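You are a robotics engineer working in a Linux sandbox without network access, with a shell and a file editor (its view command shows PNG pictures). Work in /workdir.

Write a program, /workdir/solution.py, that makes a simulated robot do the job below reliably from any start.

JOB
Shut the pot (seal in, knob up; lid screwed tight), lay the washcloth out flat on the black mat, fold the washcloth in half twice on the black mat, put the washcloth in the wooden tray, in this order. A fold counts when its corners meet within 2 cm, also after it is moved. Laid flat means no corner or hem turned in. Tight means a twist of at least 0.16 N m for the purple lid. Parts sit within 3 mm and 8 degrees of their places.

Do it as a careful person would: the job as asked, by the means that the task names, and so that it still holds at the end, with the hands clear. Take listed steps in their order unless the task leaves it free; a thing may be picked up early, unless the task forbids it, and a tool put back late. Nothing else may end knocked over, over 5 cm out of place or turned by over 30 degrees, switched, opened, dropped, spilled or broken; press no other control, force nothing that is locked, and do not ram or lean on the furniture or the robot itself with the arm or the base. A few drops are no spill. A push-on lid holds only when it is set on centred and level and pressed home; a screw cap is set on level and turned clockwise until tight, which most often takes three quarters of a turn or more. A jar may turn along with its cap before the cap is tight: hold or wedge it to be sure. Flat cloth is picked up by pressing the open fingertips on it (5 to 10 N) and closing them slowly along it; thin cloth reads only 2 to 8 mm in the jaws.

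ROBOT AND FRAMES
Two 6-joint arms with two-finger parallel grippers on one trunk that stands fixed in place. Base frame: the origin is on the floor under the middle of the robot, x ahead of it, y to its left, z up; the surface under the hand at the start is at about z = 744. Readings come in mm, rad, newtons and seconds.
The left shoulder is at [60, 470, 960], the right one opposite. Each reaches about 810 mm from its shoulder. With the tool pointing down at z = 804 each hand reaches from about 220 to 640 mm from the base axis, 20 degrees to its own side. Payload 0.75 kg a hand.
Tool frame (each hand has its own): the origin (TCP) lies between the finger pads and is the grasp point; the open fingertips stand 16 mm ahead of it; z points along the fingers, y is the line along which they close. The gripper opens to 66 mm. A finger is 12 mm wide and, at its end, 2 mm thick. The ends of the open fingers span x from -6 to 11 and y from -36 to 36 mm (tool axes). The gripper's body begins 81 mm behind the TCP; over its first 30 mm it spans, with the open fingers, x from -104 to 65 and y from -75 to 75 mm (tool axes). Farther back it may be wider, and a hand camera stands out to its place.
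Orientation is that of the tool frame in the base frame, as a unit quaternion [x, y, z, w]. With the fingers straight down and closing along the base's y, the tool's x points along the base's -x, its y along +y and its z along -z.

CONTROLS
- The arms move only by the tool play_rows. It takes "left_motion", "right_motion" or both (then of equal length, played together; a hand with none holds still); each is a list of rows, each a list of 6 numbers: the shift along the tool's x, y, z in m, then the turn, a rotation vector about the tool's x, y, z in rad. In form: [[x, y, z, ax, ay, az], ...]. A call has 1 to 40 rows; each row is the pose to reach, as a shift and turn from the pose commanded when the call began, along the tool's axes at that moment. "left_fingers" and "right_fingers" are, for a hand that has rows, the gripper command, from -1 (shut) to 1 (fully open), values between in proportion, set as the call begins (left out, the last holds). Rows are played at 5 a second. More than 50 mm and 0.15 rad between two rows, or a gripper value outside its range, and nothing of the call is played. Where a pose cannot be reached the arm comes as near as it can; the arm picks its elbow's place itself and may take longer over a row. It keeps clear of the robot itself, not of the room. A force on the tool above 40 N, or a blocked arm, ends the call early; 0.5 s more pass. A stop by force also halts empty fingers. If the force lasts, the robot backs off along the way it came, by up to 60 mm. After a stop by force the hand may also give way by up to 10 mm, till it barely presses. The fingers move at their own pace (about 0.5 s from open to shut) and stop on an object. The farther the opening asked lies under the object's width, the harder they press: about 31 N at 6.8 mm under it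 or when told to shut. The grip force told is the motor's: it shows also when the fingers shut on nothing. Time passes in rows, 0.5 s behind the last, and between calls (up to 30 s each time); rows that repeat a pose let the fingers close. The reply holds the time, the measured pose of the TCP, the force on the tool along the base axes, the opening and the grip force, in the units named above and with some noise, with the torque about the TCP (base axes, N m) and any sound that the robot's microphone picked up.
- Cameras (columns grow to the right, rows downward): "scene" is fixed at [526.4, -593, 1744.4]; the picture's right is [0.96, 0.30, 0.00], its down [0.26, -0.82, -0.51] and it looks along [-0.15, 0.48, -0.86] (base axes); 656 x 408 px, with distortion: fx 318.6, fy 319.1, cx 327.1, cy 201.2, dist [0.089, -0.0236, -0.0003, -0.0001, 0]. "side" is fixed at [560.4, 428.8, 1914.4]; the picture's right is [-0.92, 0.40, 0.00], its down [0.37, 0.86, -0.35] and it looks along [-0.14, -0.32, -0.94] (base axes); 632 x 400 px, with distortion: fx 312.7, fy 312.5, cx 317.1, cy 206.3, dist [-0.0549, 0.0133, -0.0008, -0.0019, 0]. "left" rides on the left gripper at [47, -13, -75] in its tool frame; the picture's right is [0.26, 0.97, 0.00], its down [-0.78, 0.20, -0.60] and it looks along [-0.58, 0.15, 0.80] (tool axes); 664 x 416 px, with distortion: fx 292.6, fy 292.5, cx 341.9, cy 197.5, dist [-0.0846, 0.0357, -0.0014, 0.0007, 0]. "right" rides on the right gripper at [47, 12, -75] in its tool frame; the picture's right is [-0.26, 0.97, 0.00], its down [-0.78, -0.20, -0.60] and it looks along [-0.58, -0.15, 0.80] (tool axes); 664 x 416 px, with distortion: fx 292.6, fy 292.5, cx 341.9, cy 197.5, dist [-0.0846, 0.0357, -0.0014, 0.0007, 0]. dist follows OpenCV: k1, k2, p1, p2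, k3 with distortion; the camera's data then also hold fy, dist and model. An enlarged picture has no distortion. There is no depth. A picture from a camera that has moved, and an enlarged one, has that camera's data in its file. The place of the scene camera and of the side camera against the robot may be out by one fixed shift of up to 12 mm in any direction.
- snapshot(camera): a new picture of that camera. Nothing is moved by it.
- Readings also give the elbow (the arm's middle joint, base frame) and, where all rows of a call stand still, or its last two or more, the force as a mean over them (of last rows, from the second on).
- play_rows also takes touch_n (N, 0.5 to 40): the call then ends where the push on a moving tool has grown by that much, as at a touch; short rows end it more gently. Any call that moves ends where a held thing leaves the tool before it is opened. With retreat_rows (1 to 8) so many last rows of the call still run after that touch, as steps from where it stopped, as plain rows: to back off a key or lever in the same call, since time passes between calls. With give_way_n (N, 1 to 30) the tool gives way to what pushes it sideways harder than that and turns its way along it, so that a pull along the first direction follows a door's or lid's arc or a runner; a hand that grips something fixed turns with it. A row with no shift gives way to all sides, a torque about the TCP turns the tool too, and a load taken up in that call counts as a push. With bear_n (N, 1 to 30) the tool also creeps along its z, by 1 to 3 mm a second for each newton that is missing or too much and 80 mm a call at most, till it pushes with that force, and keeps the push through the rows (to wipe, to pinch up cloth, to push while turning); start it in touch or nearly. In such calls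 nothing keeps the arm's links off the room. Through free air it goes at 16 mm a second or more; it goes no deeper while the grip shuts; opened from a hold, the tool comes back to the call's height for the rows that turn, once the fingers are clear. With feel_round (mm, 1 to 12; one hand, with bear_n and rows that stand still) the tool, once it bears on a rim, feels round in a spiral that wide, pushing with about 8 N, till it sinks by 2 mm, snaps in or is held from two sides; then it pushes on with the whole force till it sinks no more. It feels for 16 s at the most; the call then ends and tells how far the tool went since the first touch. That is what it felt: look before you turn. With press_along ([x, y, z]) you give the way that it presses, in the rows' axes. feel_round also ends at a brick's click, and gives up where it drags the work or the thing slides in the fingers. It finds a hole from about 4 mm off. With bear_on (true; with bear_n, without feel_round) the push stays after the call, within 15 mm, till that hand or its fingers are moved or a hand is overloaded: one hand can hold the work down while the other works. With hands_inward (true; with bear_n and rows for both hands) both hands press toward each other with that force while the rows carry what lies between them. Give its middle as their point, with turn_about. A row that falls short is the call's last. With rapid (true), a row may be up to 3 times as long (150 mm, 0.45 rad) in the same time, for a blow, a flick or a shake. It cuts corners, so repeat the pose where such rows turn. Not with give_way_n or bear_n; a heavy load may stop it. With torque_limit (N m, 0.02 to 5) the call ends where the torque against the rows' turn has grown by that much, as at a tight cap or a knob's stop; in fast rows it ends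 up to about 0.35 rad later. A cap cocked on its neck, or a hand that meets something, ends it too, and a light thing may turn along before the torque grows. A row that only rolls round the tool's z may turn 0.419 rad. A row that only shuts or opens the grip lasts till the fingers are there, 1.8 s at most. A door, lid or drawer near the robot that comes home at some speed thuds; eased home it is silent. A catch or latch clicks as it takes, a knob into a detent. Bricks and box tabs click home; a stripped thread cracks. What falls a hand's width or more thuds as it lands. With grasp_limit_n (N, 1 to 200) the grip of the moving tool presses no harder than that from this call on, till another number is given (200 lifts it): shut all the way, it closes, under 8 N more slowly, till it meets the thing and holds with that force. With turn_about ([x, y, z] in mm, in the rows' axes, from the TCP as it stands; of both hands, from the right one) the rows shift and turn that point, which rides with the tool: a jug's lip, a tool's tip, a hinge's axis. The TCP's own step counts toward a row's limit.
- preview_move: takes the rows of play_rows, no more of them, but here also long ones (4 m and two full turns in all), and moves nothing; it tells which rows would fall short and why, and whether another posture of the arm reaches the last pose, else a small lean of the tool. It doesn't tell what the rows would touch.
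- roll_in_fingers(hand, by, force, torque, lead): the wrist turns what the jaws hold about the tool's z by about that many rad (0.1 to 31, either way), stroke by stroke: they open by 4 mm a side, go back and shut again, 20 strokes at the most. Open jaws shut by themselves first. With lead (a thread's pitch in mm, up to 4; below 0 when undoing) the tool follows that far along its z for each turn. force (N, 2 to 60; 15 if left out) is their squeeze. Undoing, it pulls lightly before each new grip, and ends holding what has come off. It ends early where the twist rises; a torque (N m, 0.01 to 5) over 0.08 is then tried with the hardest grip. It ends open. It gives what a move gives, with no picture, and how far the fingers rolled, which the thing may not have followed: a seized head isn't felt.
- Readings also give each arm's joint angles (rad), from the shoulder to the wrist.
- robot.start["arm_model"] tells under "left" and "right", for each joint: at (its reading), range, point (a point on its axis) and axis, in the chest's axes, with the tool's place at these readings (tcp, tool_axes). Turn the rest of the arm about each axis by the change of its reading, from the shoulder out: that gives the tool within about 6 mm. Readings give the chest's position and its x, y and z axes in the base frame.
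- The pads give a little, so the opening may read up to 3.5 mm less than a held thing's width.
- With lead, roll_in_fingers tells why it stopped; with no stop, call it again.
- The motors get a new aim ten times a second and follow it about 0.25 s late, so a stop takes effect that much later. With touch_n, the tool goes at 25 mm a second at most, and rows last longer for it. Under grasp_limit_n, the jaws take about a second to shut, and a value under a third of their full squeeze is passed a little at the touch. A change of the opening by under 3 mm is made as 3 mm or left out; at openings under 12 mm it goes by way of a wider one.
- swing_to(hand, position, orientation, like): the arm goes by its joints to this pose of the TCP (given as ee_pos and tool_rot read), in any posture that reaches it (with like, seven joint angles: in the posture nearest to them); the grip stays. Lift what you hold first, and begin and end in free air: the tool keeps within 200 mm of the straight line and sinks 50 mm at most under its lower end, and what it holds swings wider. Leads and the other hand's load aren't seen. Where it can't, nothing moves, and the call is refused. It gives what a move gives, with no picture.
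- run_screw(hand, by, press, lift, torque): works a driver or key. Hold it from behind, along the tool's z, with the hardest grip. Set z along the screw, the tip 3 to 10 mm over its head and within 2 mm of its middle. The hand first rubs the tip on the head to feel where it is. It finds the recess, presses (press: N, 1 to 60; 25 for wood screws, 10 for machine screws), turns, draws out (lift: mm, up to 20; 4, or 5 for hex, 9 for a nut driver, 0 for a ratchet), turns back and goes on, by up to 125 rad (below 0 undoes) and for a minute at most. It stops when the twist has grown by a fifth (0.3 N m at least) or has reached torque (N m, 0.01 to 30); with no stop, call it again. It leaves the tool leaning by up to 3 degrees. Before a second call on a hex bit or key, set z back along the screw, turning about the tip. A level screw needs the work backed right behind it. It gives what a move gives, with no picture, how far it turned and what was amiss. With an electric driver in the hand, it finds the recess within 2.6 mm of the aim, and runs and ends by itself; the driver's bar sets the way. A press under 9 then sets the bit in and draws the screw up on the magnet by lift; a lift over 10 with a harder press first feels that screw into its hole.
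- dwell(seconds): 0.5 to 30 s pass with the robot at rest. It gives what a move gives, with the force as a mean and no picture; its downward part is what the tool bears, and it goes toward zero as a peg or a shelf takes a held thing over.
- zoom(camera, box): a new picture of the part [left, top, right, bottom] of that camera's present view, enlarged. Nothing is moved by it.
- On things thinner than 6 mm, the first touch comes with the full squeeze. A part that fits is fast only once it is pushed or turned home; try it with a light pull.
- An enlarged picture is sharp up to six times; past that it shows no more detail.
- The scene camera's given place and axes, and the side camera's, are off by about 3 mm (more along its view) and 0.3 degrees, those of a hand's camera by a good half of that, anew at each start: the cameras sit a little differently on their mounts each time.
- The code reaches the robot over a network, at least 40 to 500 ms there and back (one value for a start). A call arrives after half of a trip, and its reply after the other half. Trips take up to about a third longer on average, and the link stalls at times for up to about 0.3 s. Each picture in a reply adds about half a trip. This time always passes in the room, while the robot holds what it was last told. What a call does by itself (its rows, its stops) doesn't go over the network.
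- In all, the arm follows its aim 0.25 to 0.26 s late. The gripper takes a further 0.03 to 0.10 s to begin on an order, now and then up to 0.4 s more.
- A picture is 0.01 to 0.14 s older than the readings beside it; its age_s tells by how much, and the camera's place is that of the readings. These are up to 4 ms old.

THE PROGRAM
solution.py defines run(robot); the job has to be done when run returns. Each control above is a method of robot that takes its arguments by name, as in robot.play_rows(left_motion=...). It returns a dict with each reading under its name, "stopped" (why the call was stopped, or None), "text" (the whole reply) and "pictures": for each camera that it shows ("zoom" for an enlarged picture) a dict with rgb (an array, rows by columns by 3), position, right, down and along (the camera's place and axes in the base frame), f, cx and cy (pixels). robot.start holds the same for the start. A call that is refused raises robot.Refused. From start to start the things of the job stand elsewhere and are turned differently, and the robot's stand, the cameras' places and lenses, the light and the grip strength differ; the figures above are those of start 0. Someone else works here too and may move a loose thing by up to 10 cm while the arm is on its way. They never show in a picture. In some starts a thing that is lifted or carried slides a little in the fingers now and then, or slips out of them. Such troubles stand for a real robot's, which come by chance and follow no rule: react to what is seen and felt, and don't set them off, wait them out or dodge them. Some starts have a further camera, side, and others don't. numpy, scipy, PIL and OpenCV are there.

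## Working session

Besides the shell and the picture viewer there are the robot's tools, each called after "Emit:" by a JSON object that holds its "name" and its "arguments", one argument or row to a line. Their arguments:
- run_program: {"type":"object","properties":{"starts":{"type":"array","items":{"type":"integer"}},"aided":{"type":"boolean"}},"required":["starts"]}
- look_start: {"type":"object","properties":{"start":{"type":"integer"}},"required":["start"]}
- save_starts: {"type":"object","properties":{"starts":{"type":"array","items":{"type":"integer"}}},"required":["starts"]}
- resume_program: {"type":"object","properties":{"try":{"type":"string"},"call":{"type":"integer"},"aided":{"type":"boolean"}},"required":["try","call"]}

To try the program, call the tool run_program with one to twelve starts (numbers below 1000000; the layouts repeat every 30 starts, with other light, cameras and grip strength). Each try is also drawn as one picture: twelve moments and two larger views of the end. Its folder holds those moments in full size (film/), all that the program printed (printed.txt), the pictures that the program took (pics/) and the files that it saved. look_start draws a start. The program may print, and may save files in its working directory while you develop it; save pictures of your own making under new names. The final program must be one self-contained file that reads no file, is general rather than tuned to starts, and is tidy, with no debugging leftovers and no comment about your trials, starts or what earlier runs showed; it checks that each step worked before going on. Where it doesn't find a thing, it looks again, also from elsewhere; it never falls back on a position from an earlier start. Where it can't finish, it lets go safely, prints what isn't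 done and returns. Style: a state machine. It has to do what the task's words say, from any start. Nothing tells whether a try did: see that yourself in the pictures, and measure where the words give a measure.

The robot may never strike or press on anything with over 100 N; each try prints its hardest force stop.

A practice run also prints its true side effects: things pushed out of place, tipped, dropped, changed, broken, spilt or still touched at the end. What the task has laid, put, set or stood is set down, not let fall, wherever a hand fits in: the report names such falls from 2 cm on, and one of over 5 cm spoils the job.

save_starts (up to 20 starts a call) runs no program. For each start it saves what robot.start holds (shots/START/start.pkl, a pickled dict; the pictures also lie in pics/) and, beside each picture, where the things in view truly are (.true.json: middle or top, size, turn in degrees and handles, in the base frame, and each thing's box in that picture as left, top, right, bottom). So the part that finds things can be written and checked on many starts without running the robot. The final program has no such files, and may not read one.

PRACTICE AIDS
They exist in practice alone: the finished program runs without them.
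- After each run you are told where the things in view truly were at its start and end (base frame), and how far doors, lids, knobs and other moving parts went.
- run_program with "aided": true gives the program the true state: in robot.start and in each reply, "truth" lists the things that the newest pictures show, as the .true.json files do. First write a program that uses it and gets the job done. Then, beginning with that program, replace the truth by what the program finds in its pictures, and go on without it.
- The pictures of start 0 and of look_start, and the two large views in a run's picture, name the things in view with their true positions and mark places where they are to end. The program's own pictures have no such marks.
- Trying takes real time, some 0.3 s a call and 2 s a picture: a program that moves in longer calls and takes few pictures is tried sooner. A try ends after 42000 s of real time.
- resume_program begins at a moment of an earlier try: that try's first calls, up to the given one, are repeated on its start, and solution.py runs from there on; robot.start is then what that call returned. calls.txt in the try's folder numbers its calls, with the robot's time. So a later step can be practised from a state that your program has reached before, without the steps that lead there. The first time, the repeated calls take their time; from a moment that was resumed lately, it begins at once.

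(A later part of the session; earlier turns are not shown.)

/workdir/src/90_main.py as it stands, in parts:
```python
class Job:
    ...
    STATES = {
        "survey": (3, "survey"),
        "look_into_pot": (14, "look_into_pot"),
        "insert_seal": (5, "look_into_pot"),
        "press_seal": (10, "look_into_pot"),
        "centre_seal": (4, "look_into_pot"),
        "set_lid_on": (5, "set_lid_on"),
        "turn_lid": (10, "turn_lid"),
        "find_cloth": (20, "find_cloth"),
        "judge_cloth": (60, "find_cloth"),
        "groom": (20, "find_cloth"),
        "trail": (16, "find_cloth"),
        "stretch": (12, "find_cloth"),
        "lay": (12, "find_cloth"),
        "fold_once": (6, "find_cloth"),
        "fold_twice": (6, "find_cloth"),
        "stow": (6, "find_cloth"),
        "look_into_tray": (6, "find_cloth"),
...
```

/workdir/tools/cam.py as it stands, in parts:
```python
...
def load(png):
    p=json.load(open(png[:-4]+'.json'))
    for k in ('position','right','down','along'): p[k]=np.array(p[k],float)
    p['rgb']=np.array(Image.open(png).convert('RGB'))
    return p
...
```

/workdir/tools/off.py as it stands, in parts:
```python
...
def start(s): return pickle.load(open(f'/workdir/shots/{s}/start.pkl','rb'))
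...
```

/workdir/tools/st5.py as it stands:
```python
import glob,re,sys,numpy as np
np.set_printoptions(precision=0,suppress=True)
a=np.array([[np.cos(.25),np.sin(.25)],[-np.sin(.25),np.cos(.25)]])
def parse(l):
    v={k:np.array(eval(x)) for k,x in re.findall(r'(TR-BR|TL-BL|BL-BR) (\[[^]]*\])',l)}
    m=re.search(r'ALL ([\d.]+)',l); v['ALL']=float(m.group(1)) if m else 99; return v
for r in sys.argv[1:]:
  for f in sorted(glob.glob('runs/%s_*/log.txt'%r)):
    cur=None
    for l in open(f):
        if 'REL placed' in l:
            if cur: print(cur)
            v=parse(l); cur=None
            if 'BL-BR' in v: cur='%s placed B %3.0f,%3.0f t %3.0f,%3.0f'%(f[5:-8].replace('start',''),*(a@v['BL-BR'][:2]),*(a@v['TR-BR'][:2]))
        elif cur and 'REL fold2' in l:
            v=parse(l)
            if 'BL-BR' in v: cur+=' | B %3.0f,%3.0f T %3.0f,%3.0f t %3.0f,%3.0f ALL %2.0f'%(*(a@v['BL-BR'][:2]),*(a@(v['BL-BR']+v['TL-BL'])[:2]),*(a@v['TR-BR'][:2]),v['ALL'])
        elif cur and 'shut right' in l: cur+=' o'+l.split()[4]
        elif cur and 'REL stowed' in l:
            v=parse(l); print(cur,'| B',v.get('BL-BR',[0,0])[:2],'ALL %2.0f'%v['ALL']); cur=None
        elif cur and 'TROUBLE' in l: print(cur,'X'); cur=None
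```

```bash
cd /workdir; cp -r src src_ctx24b; python3 tools/st5.py 220; for f in runs/220_*/log.txt; do echo $f | cut -c6-17; grep "REL pulled\|REL stowed\|SLIP\| pull " $f | sed 's/^\[[^]]*\] *//; s/BR \[[^]]*\] TR/TR/; s/ BL \[[^]]*\]//; s/xy.*//' ; done | head -90
```

```text
220_120 placed B  -4, -3 t  -9, 14 | B  -1,  3 T   0,  4 t -11, 16 ALL 21 o3.8 | B [4 7] ALL 18
220_123 placed B  -4, -5 t  -7, 16 | B   3,  4 T   3,  1 t  -8, 18 ALL 20 o4.2 | B [-1  7] ALL 12
220_124 placed B -13, -3 t  -4,  5 | B  -3,  1 T  -5,  3 t  -4,  4 ALL  8 o4.1 | B [-4  8] ALL 11
220_125 placed B  -3, -7 t  -6, 12 | B   5, -1 T   1, -3 t  -7, 15 ALL 21 o1.9 | B [ 8 -1] ALL 27
220_125 placed B  -0, -8 t -11,  9 | B   5, -4 T   2, -4 t -13, 11 ALL 24 o3.8 | B [4 5] ALL 15
220_126 placed B   3,-14 t  -4, -3 | B   8, -3 T   3,  8 t  -3, -1 ALL 13 o4.2 | B [3 8] ALL 12
220_128 placed B  -6,-12 t  -3, -0 | B   3, -4 T  -4,  3 t  -0,  3 ALL 13 o4.9 | B [-4 13] ALL 20
220_129 placed B   3,-16 t  -3, -1 | B   7, -7 T   2,  1 t  -0,  2 ALL 12 o3.6 | B [2 7] ALL 10
220_132 placed B  -4, -3 t  -9, 12 | B   0,  4 T  -2,  6 t -11, 16 ALL 20 o4.5 | B [-3 10] ALL 15
220_133 placed B  -7,  4 t  -3, 12 | B  -3, 12 T  -4, 12 t  -3, 12 ALL 14 o2.8 | B [-1 16] ALL 17
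220_134 placed B   1, -8 t   1,  5 | B   5,  3 T   1,  7 t   2,  6 ALL  8 o4.4 | B [1 7] ALL  9
220_135 placed B   2, -7 t  -0,  3 | B   4,  3 T   2,  8 t   0,  4 ALL 11 o4.5 | B [4 6] ALL 11
220_137 placed B  -6, -7 t  -6,  5 | B  -1, -1 T  -4,  1 t  -9, 10 ALL 16 o3.8 | B [-1 11] ALL 16
220_start120
REL pulled TR-BR [-15,13,5] TL-BL [5,-6,-7] BL-BR [-6,9,9] ALL 20.5 
pull [-3.8 10.1  0.3] [ 4.1 -5.1  0.4]
REL stowed TR-BR [-8,9,4] TL-BL [4,-5,-13] BL-BR [4,7,11] ALL 18.5 
SLIP [4.3 8.9] yaw 4.42
220_start123
REL pulled TR-BR [-13,16,0] TL-BL [3,-4,-7] BL-BR [-7,14,8] ALL 20.6 
pull [-4.5  7.9  0.2] [ 6.3 -6.2  0.5]
REL stowed TR-BR [-7,10,1] TL-BL [2,-2,-6] BL-BR [-1,7,7] ALL 12.2 
SLIP [-7.  -0.6] yaw 6.58
220_start124
REL pulled TR-BR [-7,6,0] TL-BL [-2,1,-6] BL-BR [-9,9,6] ALL 14.9 
pull [-7.4  9.9 -1.6] [ 3.1 -5.9 -0.3]
REL stowed TR-BR [-3,3,1] TL-BL [-1,1,-6] BL-BR [-4,8,6] ALL 10.8 
SLIP [ 7.  -0.2] yaw 2.99
220_start125
REL pulled TR-BR [-13,16,4] TL-BL [1,-6,-2] BL-BR [-3,10,4] ALL 21.0 
pull [-5.3  7.4  1.6] [ 4.  -6.2 -0.1]
REL stowed TR-BR [-5,22,2] TL-BL [-5,12,-4] BL-BR [8,-1,5] ALL 26.6 
SLIP [-22.6  17.1] yaw -13.94
REL pulled TR-BR [-15,10,5] TL-BL [0,-1,-6] BL-BR [-1,6,9] ALL 18.7 
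pull [-5.   7.5  1.1] [ 5.7 -4.6  0.8]
REL stowed TR-BR [-9,11,2] TL-BL [-1,-1,-4] BL-BR [4,5,6] ALL 14.9 
SLIP [-2.  9.] yaw -13.35
220_start126
REL pulled TR-BR [-4,1,2] TL-BL [-4,7,-7] BL-BR [2,10,9] ALL 17.2 
pull [-5.2 11.8  0.1] [ 3.7 -5.  -1.4]
REL stowed TR-BR [-4,1,2] TL-BL [-1,3,-4] BL-BR [3,8,8] ALL 11.9 
SLIP [-3.1 -1.8] yaw 12.38
220_start128
REL pulled TR-BR [-4,8,4] TL-BL [-4,0,-7] BL-BR [-4,10,13] ALL 16.9 
pull [-4.7  8.9  1. ] [ 4.3 -5.9  0.9]
REL stowed TR-BR [-2,10,3] TL-BL [0,1,-11] BL-BR [-4,13,15] ALL 20.2 
SLIP [ 3. -1.] yaw -2.36
220_start129
REL pulled TR-BR [-4,11,4] TL-BL [-5,5,0] BL-BR [3,6,5] ALL 12.4 
pull [-4.5  9.   0.6] [ 3.9 -4.  -0.9]
REL stowed TR-BR [-1,9,3] TL-BL [1,1,-1] BL-BR [2,7,5] ALL 9.5 
SLIP [-7.   0.4] yaw 1.67
220_start132
REL pulled TR-BR [-15,14,-2] TL-BL [-1,0,-5] BL-BR [-7,13,4] ALL 20.6 
pull [-4.   7.7  1.1] [ 6.2 -4.6 -0.9]
REL stowed TR-BR [-10,11,0] TL-BL [0,-1,-3] BL-BR [-3,10,5] ALL 14.9 
SLIP [-2.9 -3.1] yaw 5.69
220_start133
REL pulled TR-BR [-9,18,0] TL-BL [1,-3,-1] BL-BR [-11,21,3] ALL 23.9 
pull [-3.3  9.   1.2] [ 4.2 -5.3 -1.2]
REL stowed TR-BR [-2,16,0] TL-BL [-1,1,-2] BL-BR [-1,16,3] ALL 17.1 
SLIP [-7.  -0.8] yaw -5.25
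220_start134
REL pulled TR-BR [-3,11,1] TL-BL [-3,2,-5] BL-BR [-3,12,6] ALL 15.3 
pull [-4.6  6.8  0.4] [ 5.1 -3.6  0.1]
REL stowed TR-BR [1,6,2] TL-BL [-2,1,-3] BL-BR [1,7,6] ALL 9.3 
SLIP [ 9.  -0.3] yaw 3.84
220_start135
REL pulled TR-BR [-5,10,0] TL-BL [-1,1,-9] BL-BR [-3,13,9] ALL 16.1 
pull [-5.9  9.1 -1.1] [ 3.8 -5.4 -0.8]
REL stowed TR-BR [1,4,1] TL-BL [0,2,-6] BL-BR [4,6,8] ALL 10.8 
SLIP [-1.7 10.1] yaw 2.68
220_start137
REL pulled TR-BR [-11,8,-2] TL-BL [-3,1,0] BL-BR [-2,5,10] ALL 15.3 
pull [-4.3  7.6  0.8] [ 4.7 -6.1  1.5]
REL stowed TR-BR [-7,14,0] TL-BL [0,-1,-6] BL-BR [-1,11,8] ALL 15.7 
SLIP [ 7.  -0.2] yaw -4.14
```

```bash
cd /workdir && for f in runs/220_*/log.txt; do echo -n "$(echo $f | cut -c15-17): "; grep "STATE\|TROUBLE" $f | sed 's/^\[[^]]*\] *//; s/STATE //; s/ [0-9]*$//; s/TROUBLE.*/!/; s/judge_cloth//; s/find_cloth//; s/survey//' | tr '\n' ' ' | tr -s ' '; echo; done; grep -B7 "TROUBLE" runs/220_start123/log.txt runs/220_start120/log.txt -h | grep -v "cloth \[\[\|view area\|checkpoint" | cut -c1-200; for f in runs/220_*/log.txt; do grep -B1 "REL fold2" $f | grep -o "sides \[[^]]*\]\|TR-BR [^ ]*\|ALL.*" | tr '\n' ' '; echo; done
```

```text
120:  trail trail trail stretch lay ! trail trail trail stretch lay fold_once fold_twice stow look_into_tray 
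123:  trail stretch lay trail stretch lay groom ! groom ! lay fold_once fold_twice stow look_into_tray 
124:  trail trail trail stretch lay fold_once fold_twice stow look_into_tray 
125:  trail stretch lay fold_once fold_twice stow look_into_tray ! trail ! trail stretch lay fold_once fold_twice stow look_into_tray 
126:  trail stretch lay lay fold_once fold_twice stow look_into_tray 
128:  trail trail stretch lay lay groom fold_once fold_twice stow look_into_tray 
129:  trail stretch lay groom fold_once fold_twice stow look_into_tray 
132:  trail stretch lay fold_once fold_twice stow look_into_tray 
133:  trail trail stretch ! trail stretch lay fold_once fold_twice stow look_into_tray 
134:  trail trail stretch lay groom groom lay groom fold_once fold_twice stow look_into_tray 
135:  trail stretch lay fold_once fold_twice stow look_into_tray 
137:  trail stretch ! trail trail stretch lay fold_once fold_twice ! trail trail stretch lay groom fold_once fold_twice stow look_into_tray 
[129 240s]   carried right 0.8 [ 411.9 -139.8   11.7] off [3.3 0.2 3.7] yaw -29.96 tilt 0.72
[135 247s] sheet [540.5  -9.6] sides [298.2 302.7 290.4 285.1] fill 0.961 gaps [1.8 6.9 3.6 2.2] share 0.948 blunt [22. 15. 11. 12.] turn -3.99
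[135 247s] STATE judge_cloth 3
[135 247s] STATE groom 1
[136 249s] TROUBLE groom the cloth is out of reach
--
[144 256s] sheet [539.8 -10.8] sides [300.6 298.5 291.3 284.4] fill 0.968 gaps [1.6 4.6 5.2 1.8] share 0.952 blunt [22. 17. 11. 13.] turn -3.98
[144 256s] STATE judge_cloth 4
[144 256s] STATE groom 2
[145 258s] TROUBLE groom the cloth is out of reach
--
[127 245s]   carried left 1.6 [696.5 116.4 319.2] off [-14.5 -28.6  -0.8] yaw -90.0 tilt 69.0
[127 245s]   carried right 1.9 [ 693.  -101.9  319. ] off [-18.   33.1  -1. ] yaw -90.0 tilt 70.19
[129 246s]    stopped: stopped in row 4 (right hand): the arm was blocked; the commanded pose is now the measured one
[129 246s]    told: {'stopped in row 4 (right hand)': 'the arm was blocked; the commanded pose is now the measured one'}
[129 246s]   carried left 1.6 [685.  111.6 288.3] off [344.  -33.4 280.3] yaw -116.24 tilt 63.11
[129 246s]   carried right 1.9 [682.6 -98.  293.8] off [341.6  37.  285.8] yaw -61.91 tilt 64.29
[129 246s] TROUBLE lay the cloth slipped or the hand was stopped
sides [145.  141.8 150.2 156.8] TR-BR [-15,13,6] ALL 20.7 xy 19.8 
sides [153.  132.7 153.7 151.6] TR-BR [-12,15,-1] ALL 19.9 xy 19.8 
sides [142.  150.9 149.1 139.8] TR-BR [-5,3,1] ALL 7.6 xy 6.3 
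sides [147.9 133.9 149.  152.6] TR-BR [-11,13,3] ALL 20.6 xy 20.6 sides [153.4 142.1 148.  150.8] TR-BR [-15,8,6] ALL 23.7 xy 23.7 
sides [155.4 137.3 150.4 146.7] TR-BR [-3,-2,4] ALL 12.8 xy 11.4 
sides [145.9 144.8 150.5 144.7] TR-BR [-1,3,5] ALL 13.0 xy 10.3 
sides [156.1 143.2 150.8 146.6] TR-BR [-1,2,7] ALL 12.4 xy 12.2 
sides [150.9 139.3 149.6 149. ] TR-BR [-15,13,0] ALL 19.8 xy 19.8 
sides [145.4 138.9 148.  140.5] TR-BR [-6,11,1] ALL 13.5 xy 13.0 
sides [149.3 142.1 148.5 144.3] TR-BR [1,6,2] ALL 8.2 xy 7.1 
sides [150.  145.8 150.7 151.9] TR-BR [-1,4,1] ALL 11.2 xy 8.0 
sides [145.2 143.4 149.2 157.4] TR-BR [-11,8,-2] ALL 16.2 xy 13.6 
```

```bash
cd /workdir && grep "^\[12[3-9] " runs/220_start120/log.txt | grep -v "cloth \[\[\|view area" | cut -c1-330 | head -12; sed -n '125,130p' runs/220_start120/calls.txt | cut -c1-200; ls runs/220_start120 | grep "d12[6-9]\|d13[01]" | tr '\n' ' '; grep -h "carried left" runs/220_*/log.txt runs/192_*/log.txt | awk '$0 ~ / 3[12][0-9]\.[0-9 ]\] off/' | sed 's/^\[[^]]*\] *carried left//' | sort -k2 | head -50 | cut -c1-80
```

```text
[123 233s]   shut left 1.6 moved [6.6 2.  0.1] roll 3.74 [-5.1  6.   6.4]
[124 233s] STATE lay 1
[125 234s] checkpoint 125_lay
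[127 245s]   carried left 1.6 [696.5 116.4 319.2] off [-14.5 -28.6  -0.8] yaw -90.0 tilt 69.0
[127 245s]   carried right 1.9 [ 693.  -101.9  319. ] off [-18.   33.1  -1. ] yaw -90.0 tilt 70.19
[129 246s]    stopped: stopped in row 4 (right hand): the arm was blocked; the commanded pose is now the measured one
[129 246s]    told: {'stopped in row 4 (right hand)': 'the arm was blocked; the commanded pose is now the measured one'}
[129 246s]   carried left 1.6 [685.  111.6 288.3] off [344.  -33.4 280.3] yaw -116.24 tilt 63.11
[129 246s]   carried right 1.9 [682.6 -98.  293.8] off [341.6  37.  285.8] yaw -61.91 tilt 64.29
[129 246s] TROUBLE lay the cloth slipped or the hand was stopped
125 234.2 s dwell
126 243.4 s play_rows
127 244.6 s play_rows
128 244.8 s zoom
129 246.3 s play_rows
130 246.6 s snapshot
d128_hem.jpg d130_trouble.jpg  2.0 [ 249.3 -146.8  323. ] off [-2.6 -2.1 -3. ] yaw -51.83 tilt 44.38
 2.4 [ 249.9 -143.7  324.1] off [ 0.9 -1.7  4.1] yaw -56.33 tilt 40.15
 2.2 [ 256.  -154.4  316. ] off [-1.2 -3.4  2. ] yaw -50.59 tilt 44.69
 2.4 [ 256.6 -110.3  317.8] off [ -0.5  -2.2 -10.2] yaw -53.61 tilt 33.44
 3.0 [ 298.6 -146.8  327.6] off [-2.6  0.4 -2.4] yaw -47.73 tilt 50.95
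 2.2 [ 300.1 -144.2  322.4] off [-1.5 -0.3  0.4] yaw -47.78 tilt 47.73
 1.4 [678.  135.9 319.8] off [-6.2 -4.1 -0.2] yaw -90.0 tilt 58.19
 1.8 [680.7 121.6 325.1] off [-3.5 -4.4  5.1] yaw -84.27 tilt 62.41
 2.0 [690.6 111.1 318.9] off [-20.4 -28.9  -1.1] yaw -90.0 tilt 63.41
 1.8 [693.1 108.7 319.6] off [-17.9 -31.3  -0.4] yaw -90.0 tilt 61.46
 2.6 [695.8 118.8 323.5] off [-39.2 -21.2   3.5] yaw -84.27 tilt 69.05
 1.6 [696.5 116.4 319.2] off [-14.5 -28.6  -0.8] yaw -90.0 tilt 69.0
 1.7 [698.2 105.8 319.4] off [-12.8 -20.2  -0.6] yaw -90.0 tilt 65.05
 0.7 [702.9 111.4 319.8] off [ -8.1 -14.6  -0.2] yaw -84.27 tilt 65.5
 1.3 [703.4 129.5 316.7] off [ -7.6 -10.5  -3.3] yaw -90.0 tilt 63.12
 1.8 [703.5 176.3 317.3] off [ -7.5 -11.6  -2.7] yaw -90.0 tilt 60.02
 1.8 [704.1 127.6 316.6] off [ -6.9 -10.7  -3.4] yaw -90.0 tilt 61.5
 1.8 [704.7 120.2 324.5] off [-6.3 -5.8  4.5] yaw -84.27 tilt 67.65
 1.8 [704.8 123.  319.8] off [-6.2 -3.  -0.2] yaw -72.81 tilt 65.69
 1.8 [705.  121.1 320.7] off [-6.  -4.9  0.7] yaw -72.81 tilt 65.63
 1.8 [705.  121.6 322.2] off [-6.  -4.4  2.2] yaw -84.27 tilt 67.27
 1.6 [705.2 138.2 314.6] off [-5.8 -5.7 -5.4] yaw -90.0 tilt 62.82
 1.8 [705.3 132.5 319.3] off [-5.7 -7.5 -0.7] yaw 90.0 tilt 63.74
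 0.4 [705.3 138.3 319.4] off [-20.6  -1.7  -0.6] yaw -84.27 tilt 70.33
 1.7 [705.4 122.9 314.6] off [-5.6 -3.1 -5.4] yaw -107.19 tilt 64.99
 1.8 [705.5 124.3 322.8] off [-5.5 -1.7  2.8] yaw -72.81 tilt 65.89
 1.8 [705.6 178.2 314.6] off [-5.4 -9.7 -5.4] yaw -90.0 tilt 59.59
 1.7 [706.1 134.  316.2] off [-4.9 -6.  -3.8] yaw -90.0 tilt 61.41
 1.6 [706.3 136.9 321. ] off [-4.7 -8.1  1. ] yaw -90.0 tilt 68.44
 1.1 [706.3 145.3 320.9] off [-4.7 -4.4  0.9] yaw 90.0 tilt 65.14
 1.8 [706.7 131.5 316.8] off [-4.3 -8.5 -3.2] yaw -90.0 tilt 61.23
 1.4 [706.8 123.3 323. ] off [-28.2  -2.7   3. ] yaw -101.46 tilt 70.94
 0.4 [707.1 140.7 323.8] off [-18.8   0.7   3.8] yaw -90.0 tilt 70.42
 1.3 [707.4 139.5 315. ] off [-3.6 -3.2 -5. ] yaw -90.0 tilt 66.34
 1.7 [707.7 133.4 316.7] off [-3.3 -6.6 -3.3] yaw -90.0 tilt 61.62
 1.8 [707.8 131.7 324.9] off [-3.2 -8.3  4.9] yaw -90.0 tilt 62.19
 1.8 [707.8 136.1 319.1] off [-3.2 -3.9 -0.9] yaw -90.0 tilt 63.2
 1.0 [707.9 123.8 319.1] off [-3.1 -2.2 -0.9] yaw -90.0 tilt 65.54
 1.2 [707.9 133.6 324.2] off [-3.1 -6.4  4.2] yaw -90.0 tilt 67.14
 1.4 [707.9 139.6 317.4] off [-3.1 -0.4 -2.6] yaw -90.0 tilt 61.42
 1.7 [708.  124.8 316. ] off [-27.   -1.2  -4. ] yaw -90.0 tilt 70.27
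 1.5 [708.3 135.  316.1] off [-2.7 -5.  -3.9] yaw -101.46 tilt 62.98
 1.8 [708.6 174.  318. ] off [-2.4  0.1 -2. ] yaw -90.0 tilt 62.82
 1.5 [708.9 137.  320.8] off [-2.1 -3.   0.8] yaw -90.0 tilt 63.45
 1.7 [708.9 147.6 317.4] off [-2.1 -1.2 -2.6] yaw -90.0 tilt 66.61
 1.4 [709.1 135.7 323.2] off [-1.9 -4.3  3.2] yaw -90.0 tilt 61.84
 1.5 [709.3 130.1 312.6] off [-1.7 -5.7 -7.4] yaw -90.0 tilt 67.85
 1.1 [709.3 144.4 320.7] off [-24.2   4.4   0.7] yaw -90.0 tilt 68.68
 1.3 [710.2 142.6 320.4] off [-0.8  2.6  0.4] yaw -90.0 tilt 68.48
 1.5 [710.5 130.5 314.4] off [-24.5   4.5  -5.6] yaw -90.0 tilt 73.4
```

```bash
cd /workdir && python3 -c "
import cv2,numpy as np
a=cv2.imread('runs/220_start120/d128_hem.jpg');b=cv2.imread('runs/220_start120/d130_trouble.jpg')
cv2.imwrite('viz/a.png',np.hstack([a,b]))"; grep -h -A1 "carried left" runs/220_*/log.txt runs/192_*/log.txt | grep -A1 "\[69[0-9]\..* 3[12][0-9]\..\] off" | cut -c1-120; python3 - <<'E'
import pickle,numpy as np
np.set_printoptions(precision=2,suppress=True,linewidth=200)
for l in pickle.load(open('/workdir/runs/220_start120/lags.pkl','rb')):
    if 126<=l['n']<=129: print(l['n'],l['arm'],l['q'],'e',l['e'])
s=pickle.load(open('/workdir/shots/0/start.pkl','rb')); print(s['arm_model']['left']['range'])
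E
```

```text
[127 245s]   carried left 1.6 [696.5 116.4 319.2] off [-14.5 -28.6  -0.8] yaw -90.0 tilt 69.0
[127 245s]   carried right 1.9 [ 693.  -101.9  319. ] off [-18.   33.1  -1. ] yaw -90.0 tilt 70.19
--
[231 420s]   carried right 0.3 [690.2 -93.2 319.8] off [-20.8  -1.   -0.2] yaw 90.0 tilt 68.31
[233 426s]   carried left 1.8 [351.5 182.3  11.2] off [10.5 -5.6  3.2] yaw -130.42 tilt 1.57
--
[516 856s]   carried left 2.6 [695.8 118.8 323.5] off [-39.2 -21.2   3.5] yaw -84.27 tilt 69.05
[516 856s]   carried right 1.7 [ 700.6 -111.1  321.1] off [-34.4  28.9   1.1] yaw 90.0 tilt 70.59
--
[191 359s]   carried left 2.0 [690.6 111.1 318.9] off [-20.4 -28.9  -1.1] yaw -90.0 tilt 63.41
[191 359s]   carried right 0.5 [ 690.8 -109.7  319. ] off [-20.2  30.3  -1. ] yaw 90.0 tilt 64.29
--
[77 175s]   carried left 1.8 [693.1 108.7 319.6] off [-17.9 -31.3  -0.4] yaw -90.0 tilt 61.46
[77 175s]   carried right 1.8 [ 692.7 -107.7  320.4] off [-18.3  32.3   0.4] yaw -90.0 tilt 63.6
--
[97 176s]   carried left 1.7 [698.2 105.8 319.4] off [-12.8 -20.2  -0.6] yaw -90.0 tilt 65.05
[97 176s]   carried right 2.0 [ 694.2 -113.   313.6] off [-16.8  13.   -6.4] yaw 90.0 tilt 66.56
126 left [0.511, 0.688, 0.0, 0.915, 0.038, 0.38, -1.19] e [ 0.04  0.01 -0.02  0.05  0.   -0.03]
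126 right [0.503, 0.705, 0.0, 0.918, 0.072, 0.36, 2.014] e [-0.06  0.01 -0.01  0.   -0.    0.  ]
127 left [0.511, 0.702, 0.0, 0.895, -0.01, 0.38, -1.152] e [ 0.04 -0.   -0.   -0.    0.01  0.01]
127 right [0.496, 0.723, 0.0, 0.897, 0.087, 0.363, 2.007] e [-0.05 -0.01  0.01 -0.02 -0.01  0.01]
129 left [0.524, 0.71, 0.0, 0.916, -0.005, 0.454, -1.15] e [-0.18 -0.98  2.02 -0.14  0.04  0.42]
129 right [0.508, 0.731, 0.0, 0.895, 0.077, 0.459, 2.023] e [ 0.16 -0.98  2.02  0.19  0.08 -0.51]
[[-3.05433, 3.05433], [-1.81514, 1.22173], [0.0, 0.0], [0.03491, 3.10669], [-3.05433, 3.05433], [-1.8326, 2.19911], [-3.05433, 3.05433]]Traceback (most recent call last):
  File "<string>", line 4, in <module>
    cv2.imwrite('viz/a.png',np.hstack([a,b]))
                            ~~~~~~~~~^^^^^^^
    return _nx.concatenate(arrs, 1, dtype=dtype, casting=casting)
           ~~~~~~~~~~~~~~~^^^^^^^^^^^^^^^^^^^^^^^^^^^^^^^^^^^^^^^
ValueError: all the input array dimensions except for the concatenation axis must match exactly, but along dimension 0, the array at index 0 has size 412 and the array at index 1 has size 408
```

View /workdir/viz/a.png

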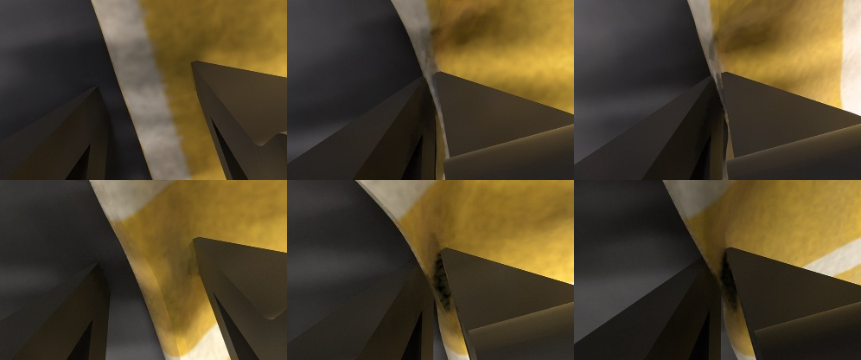

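```bash
cd /workdir && ls && wc -l src/*.py && cat mk build
```

```text
__pycache__
build
exp
lg
mk
old
pics
queue.txt
rl
runs
sh
shots
show
solution.py
src
src_ctx11
src_ctx13
src_ctx15
src_ctx16
src_ctx18
src_ctx19
src_ctx20a
src_ctx20b
src_ctx21a
src_ctx22a
src_ctx22b
src_ctx24
src_ctx24b
src_ctx8
start0
tools
v
viz
   111 src/10_geometry.py
   201 src/20_picture.py
   326 src/30_arm.py
    81 src/40_survey.py
    89 src/50_rounds.py
   248 src/55_pot.py
   272 src/60_clothview.py
    33 src/62_tray.py
   293 src/70_hand.py
   504 src/75_cloth.py
   188 src/90_main.py
   146 src/dev.py
  2492 total
#!/bin/bash
# dev build: mk 'key=value, ...' [extra files]
cd /workdir; P="$1"; shift
(cat src/10_geometry.py src/dev.py src/[2-9]*.py "$@"; echo "PARAMS.update(dict($P))  # DEV") > solution.py; python3 -m py_compile solution.py
#!/bin/bash
# final build
cd /workdir; cat src/[1-9]*.py | grep -v '# DEV$' > solution.py; python3 -m py_compile solution.py; wc -l solution.py
```

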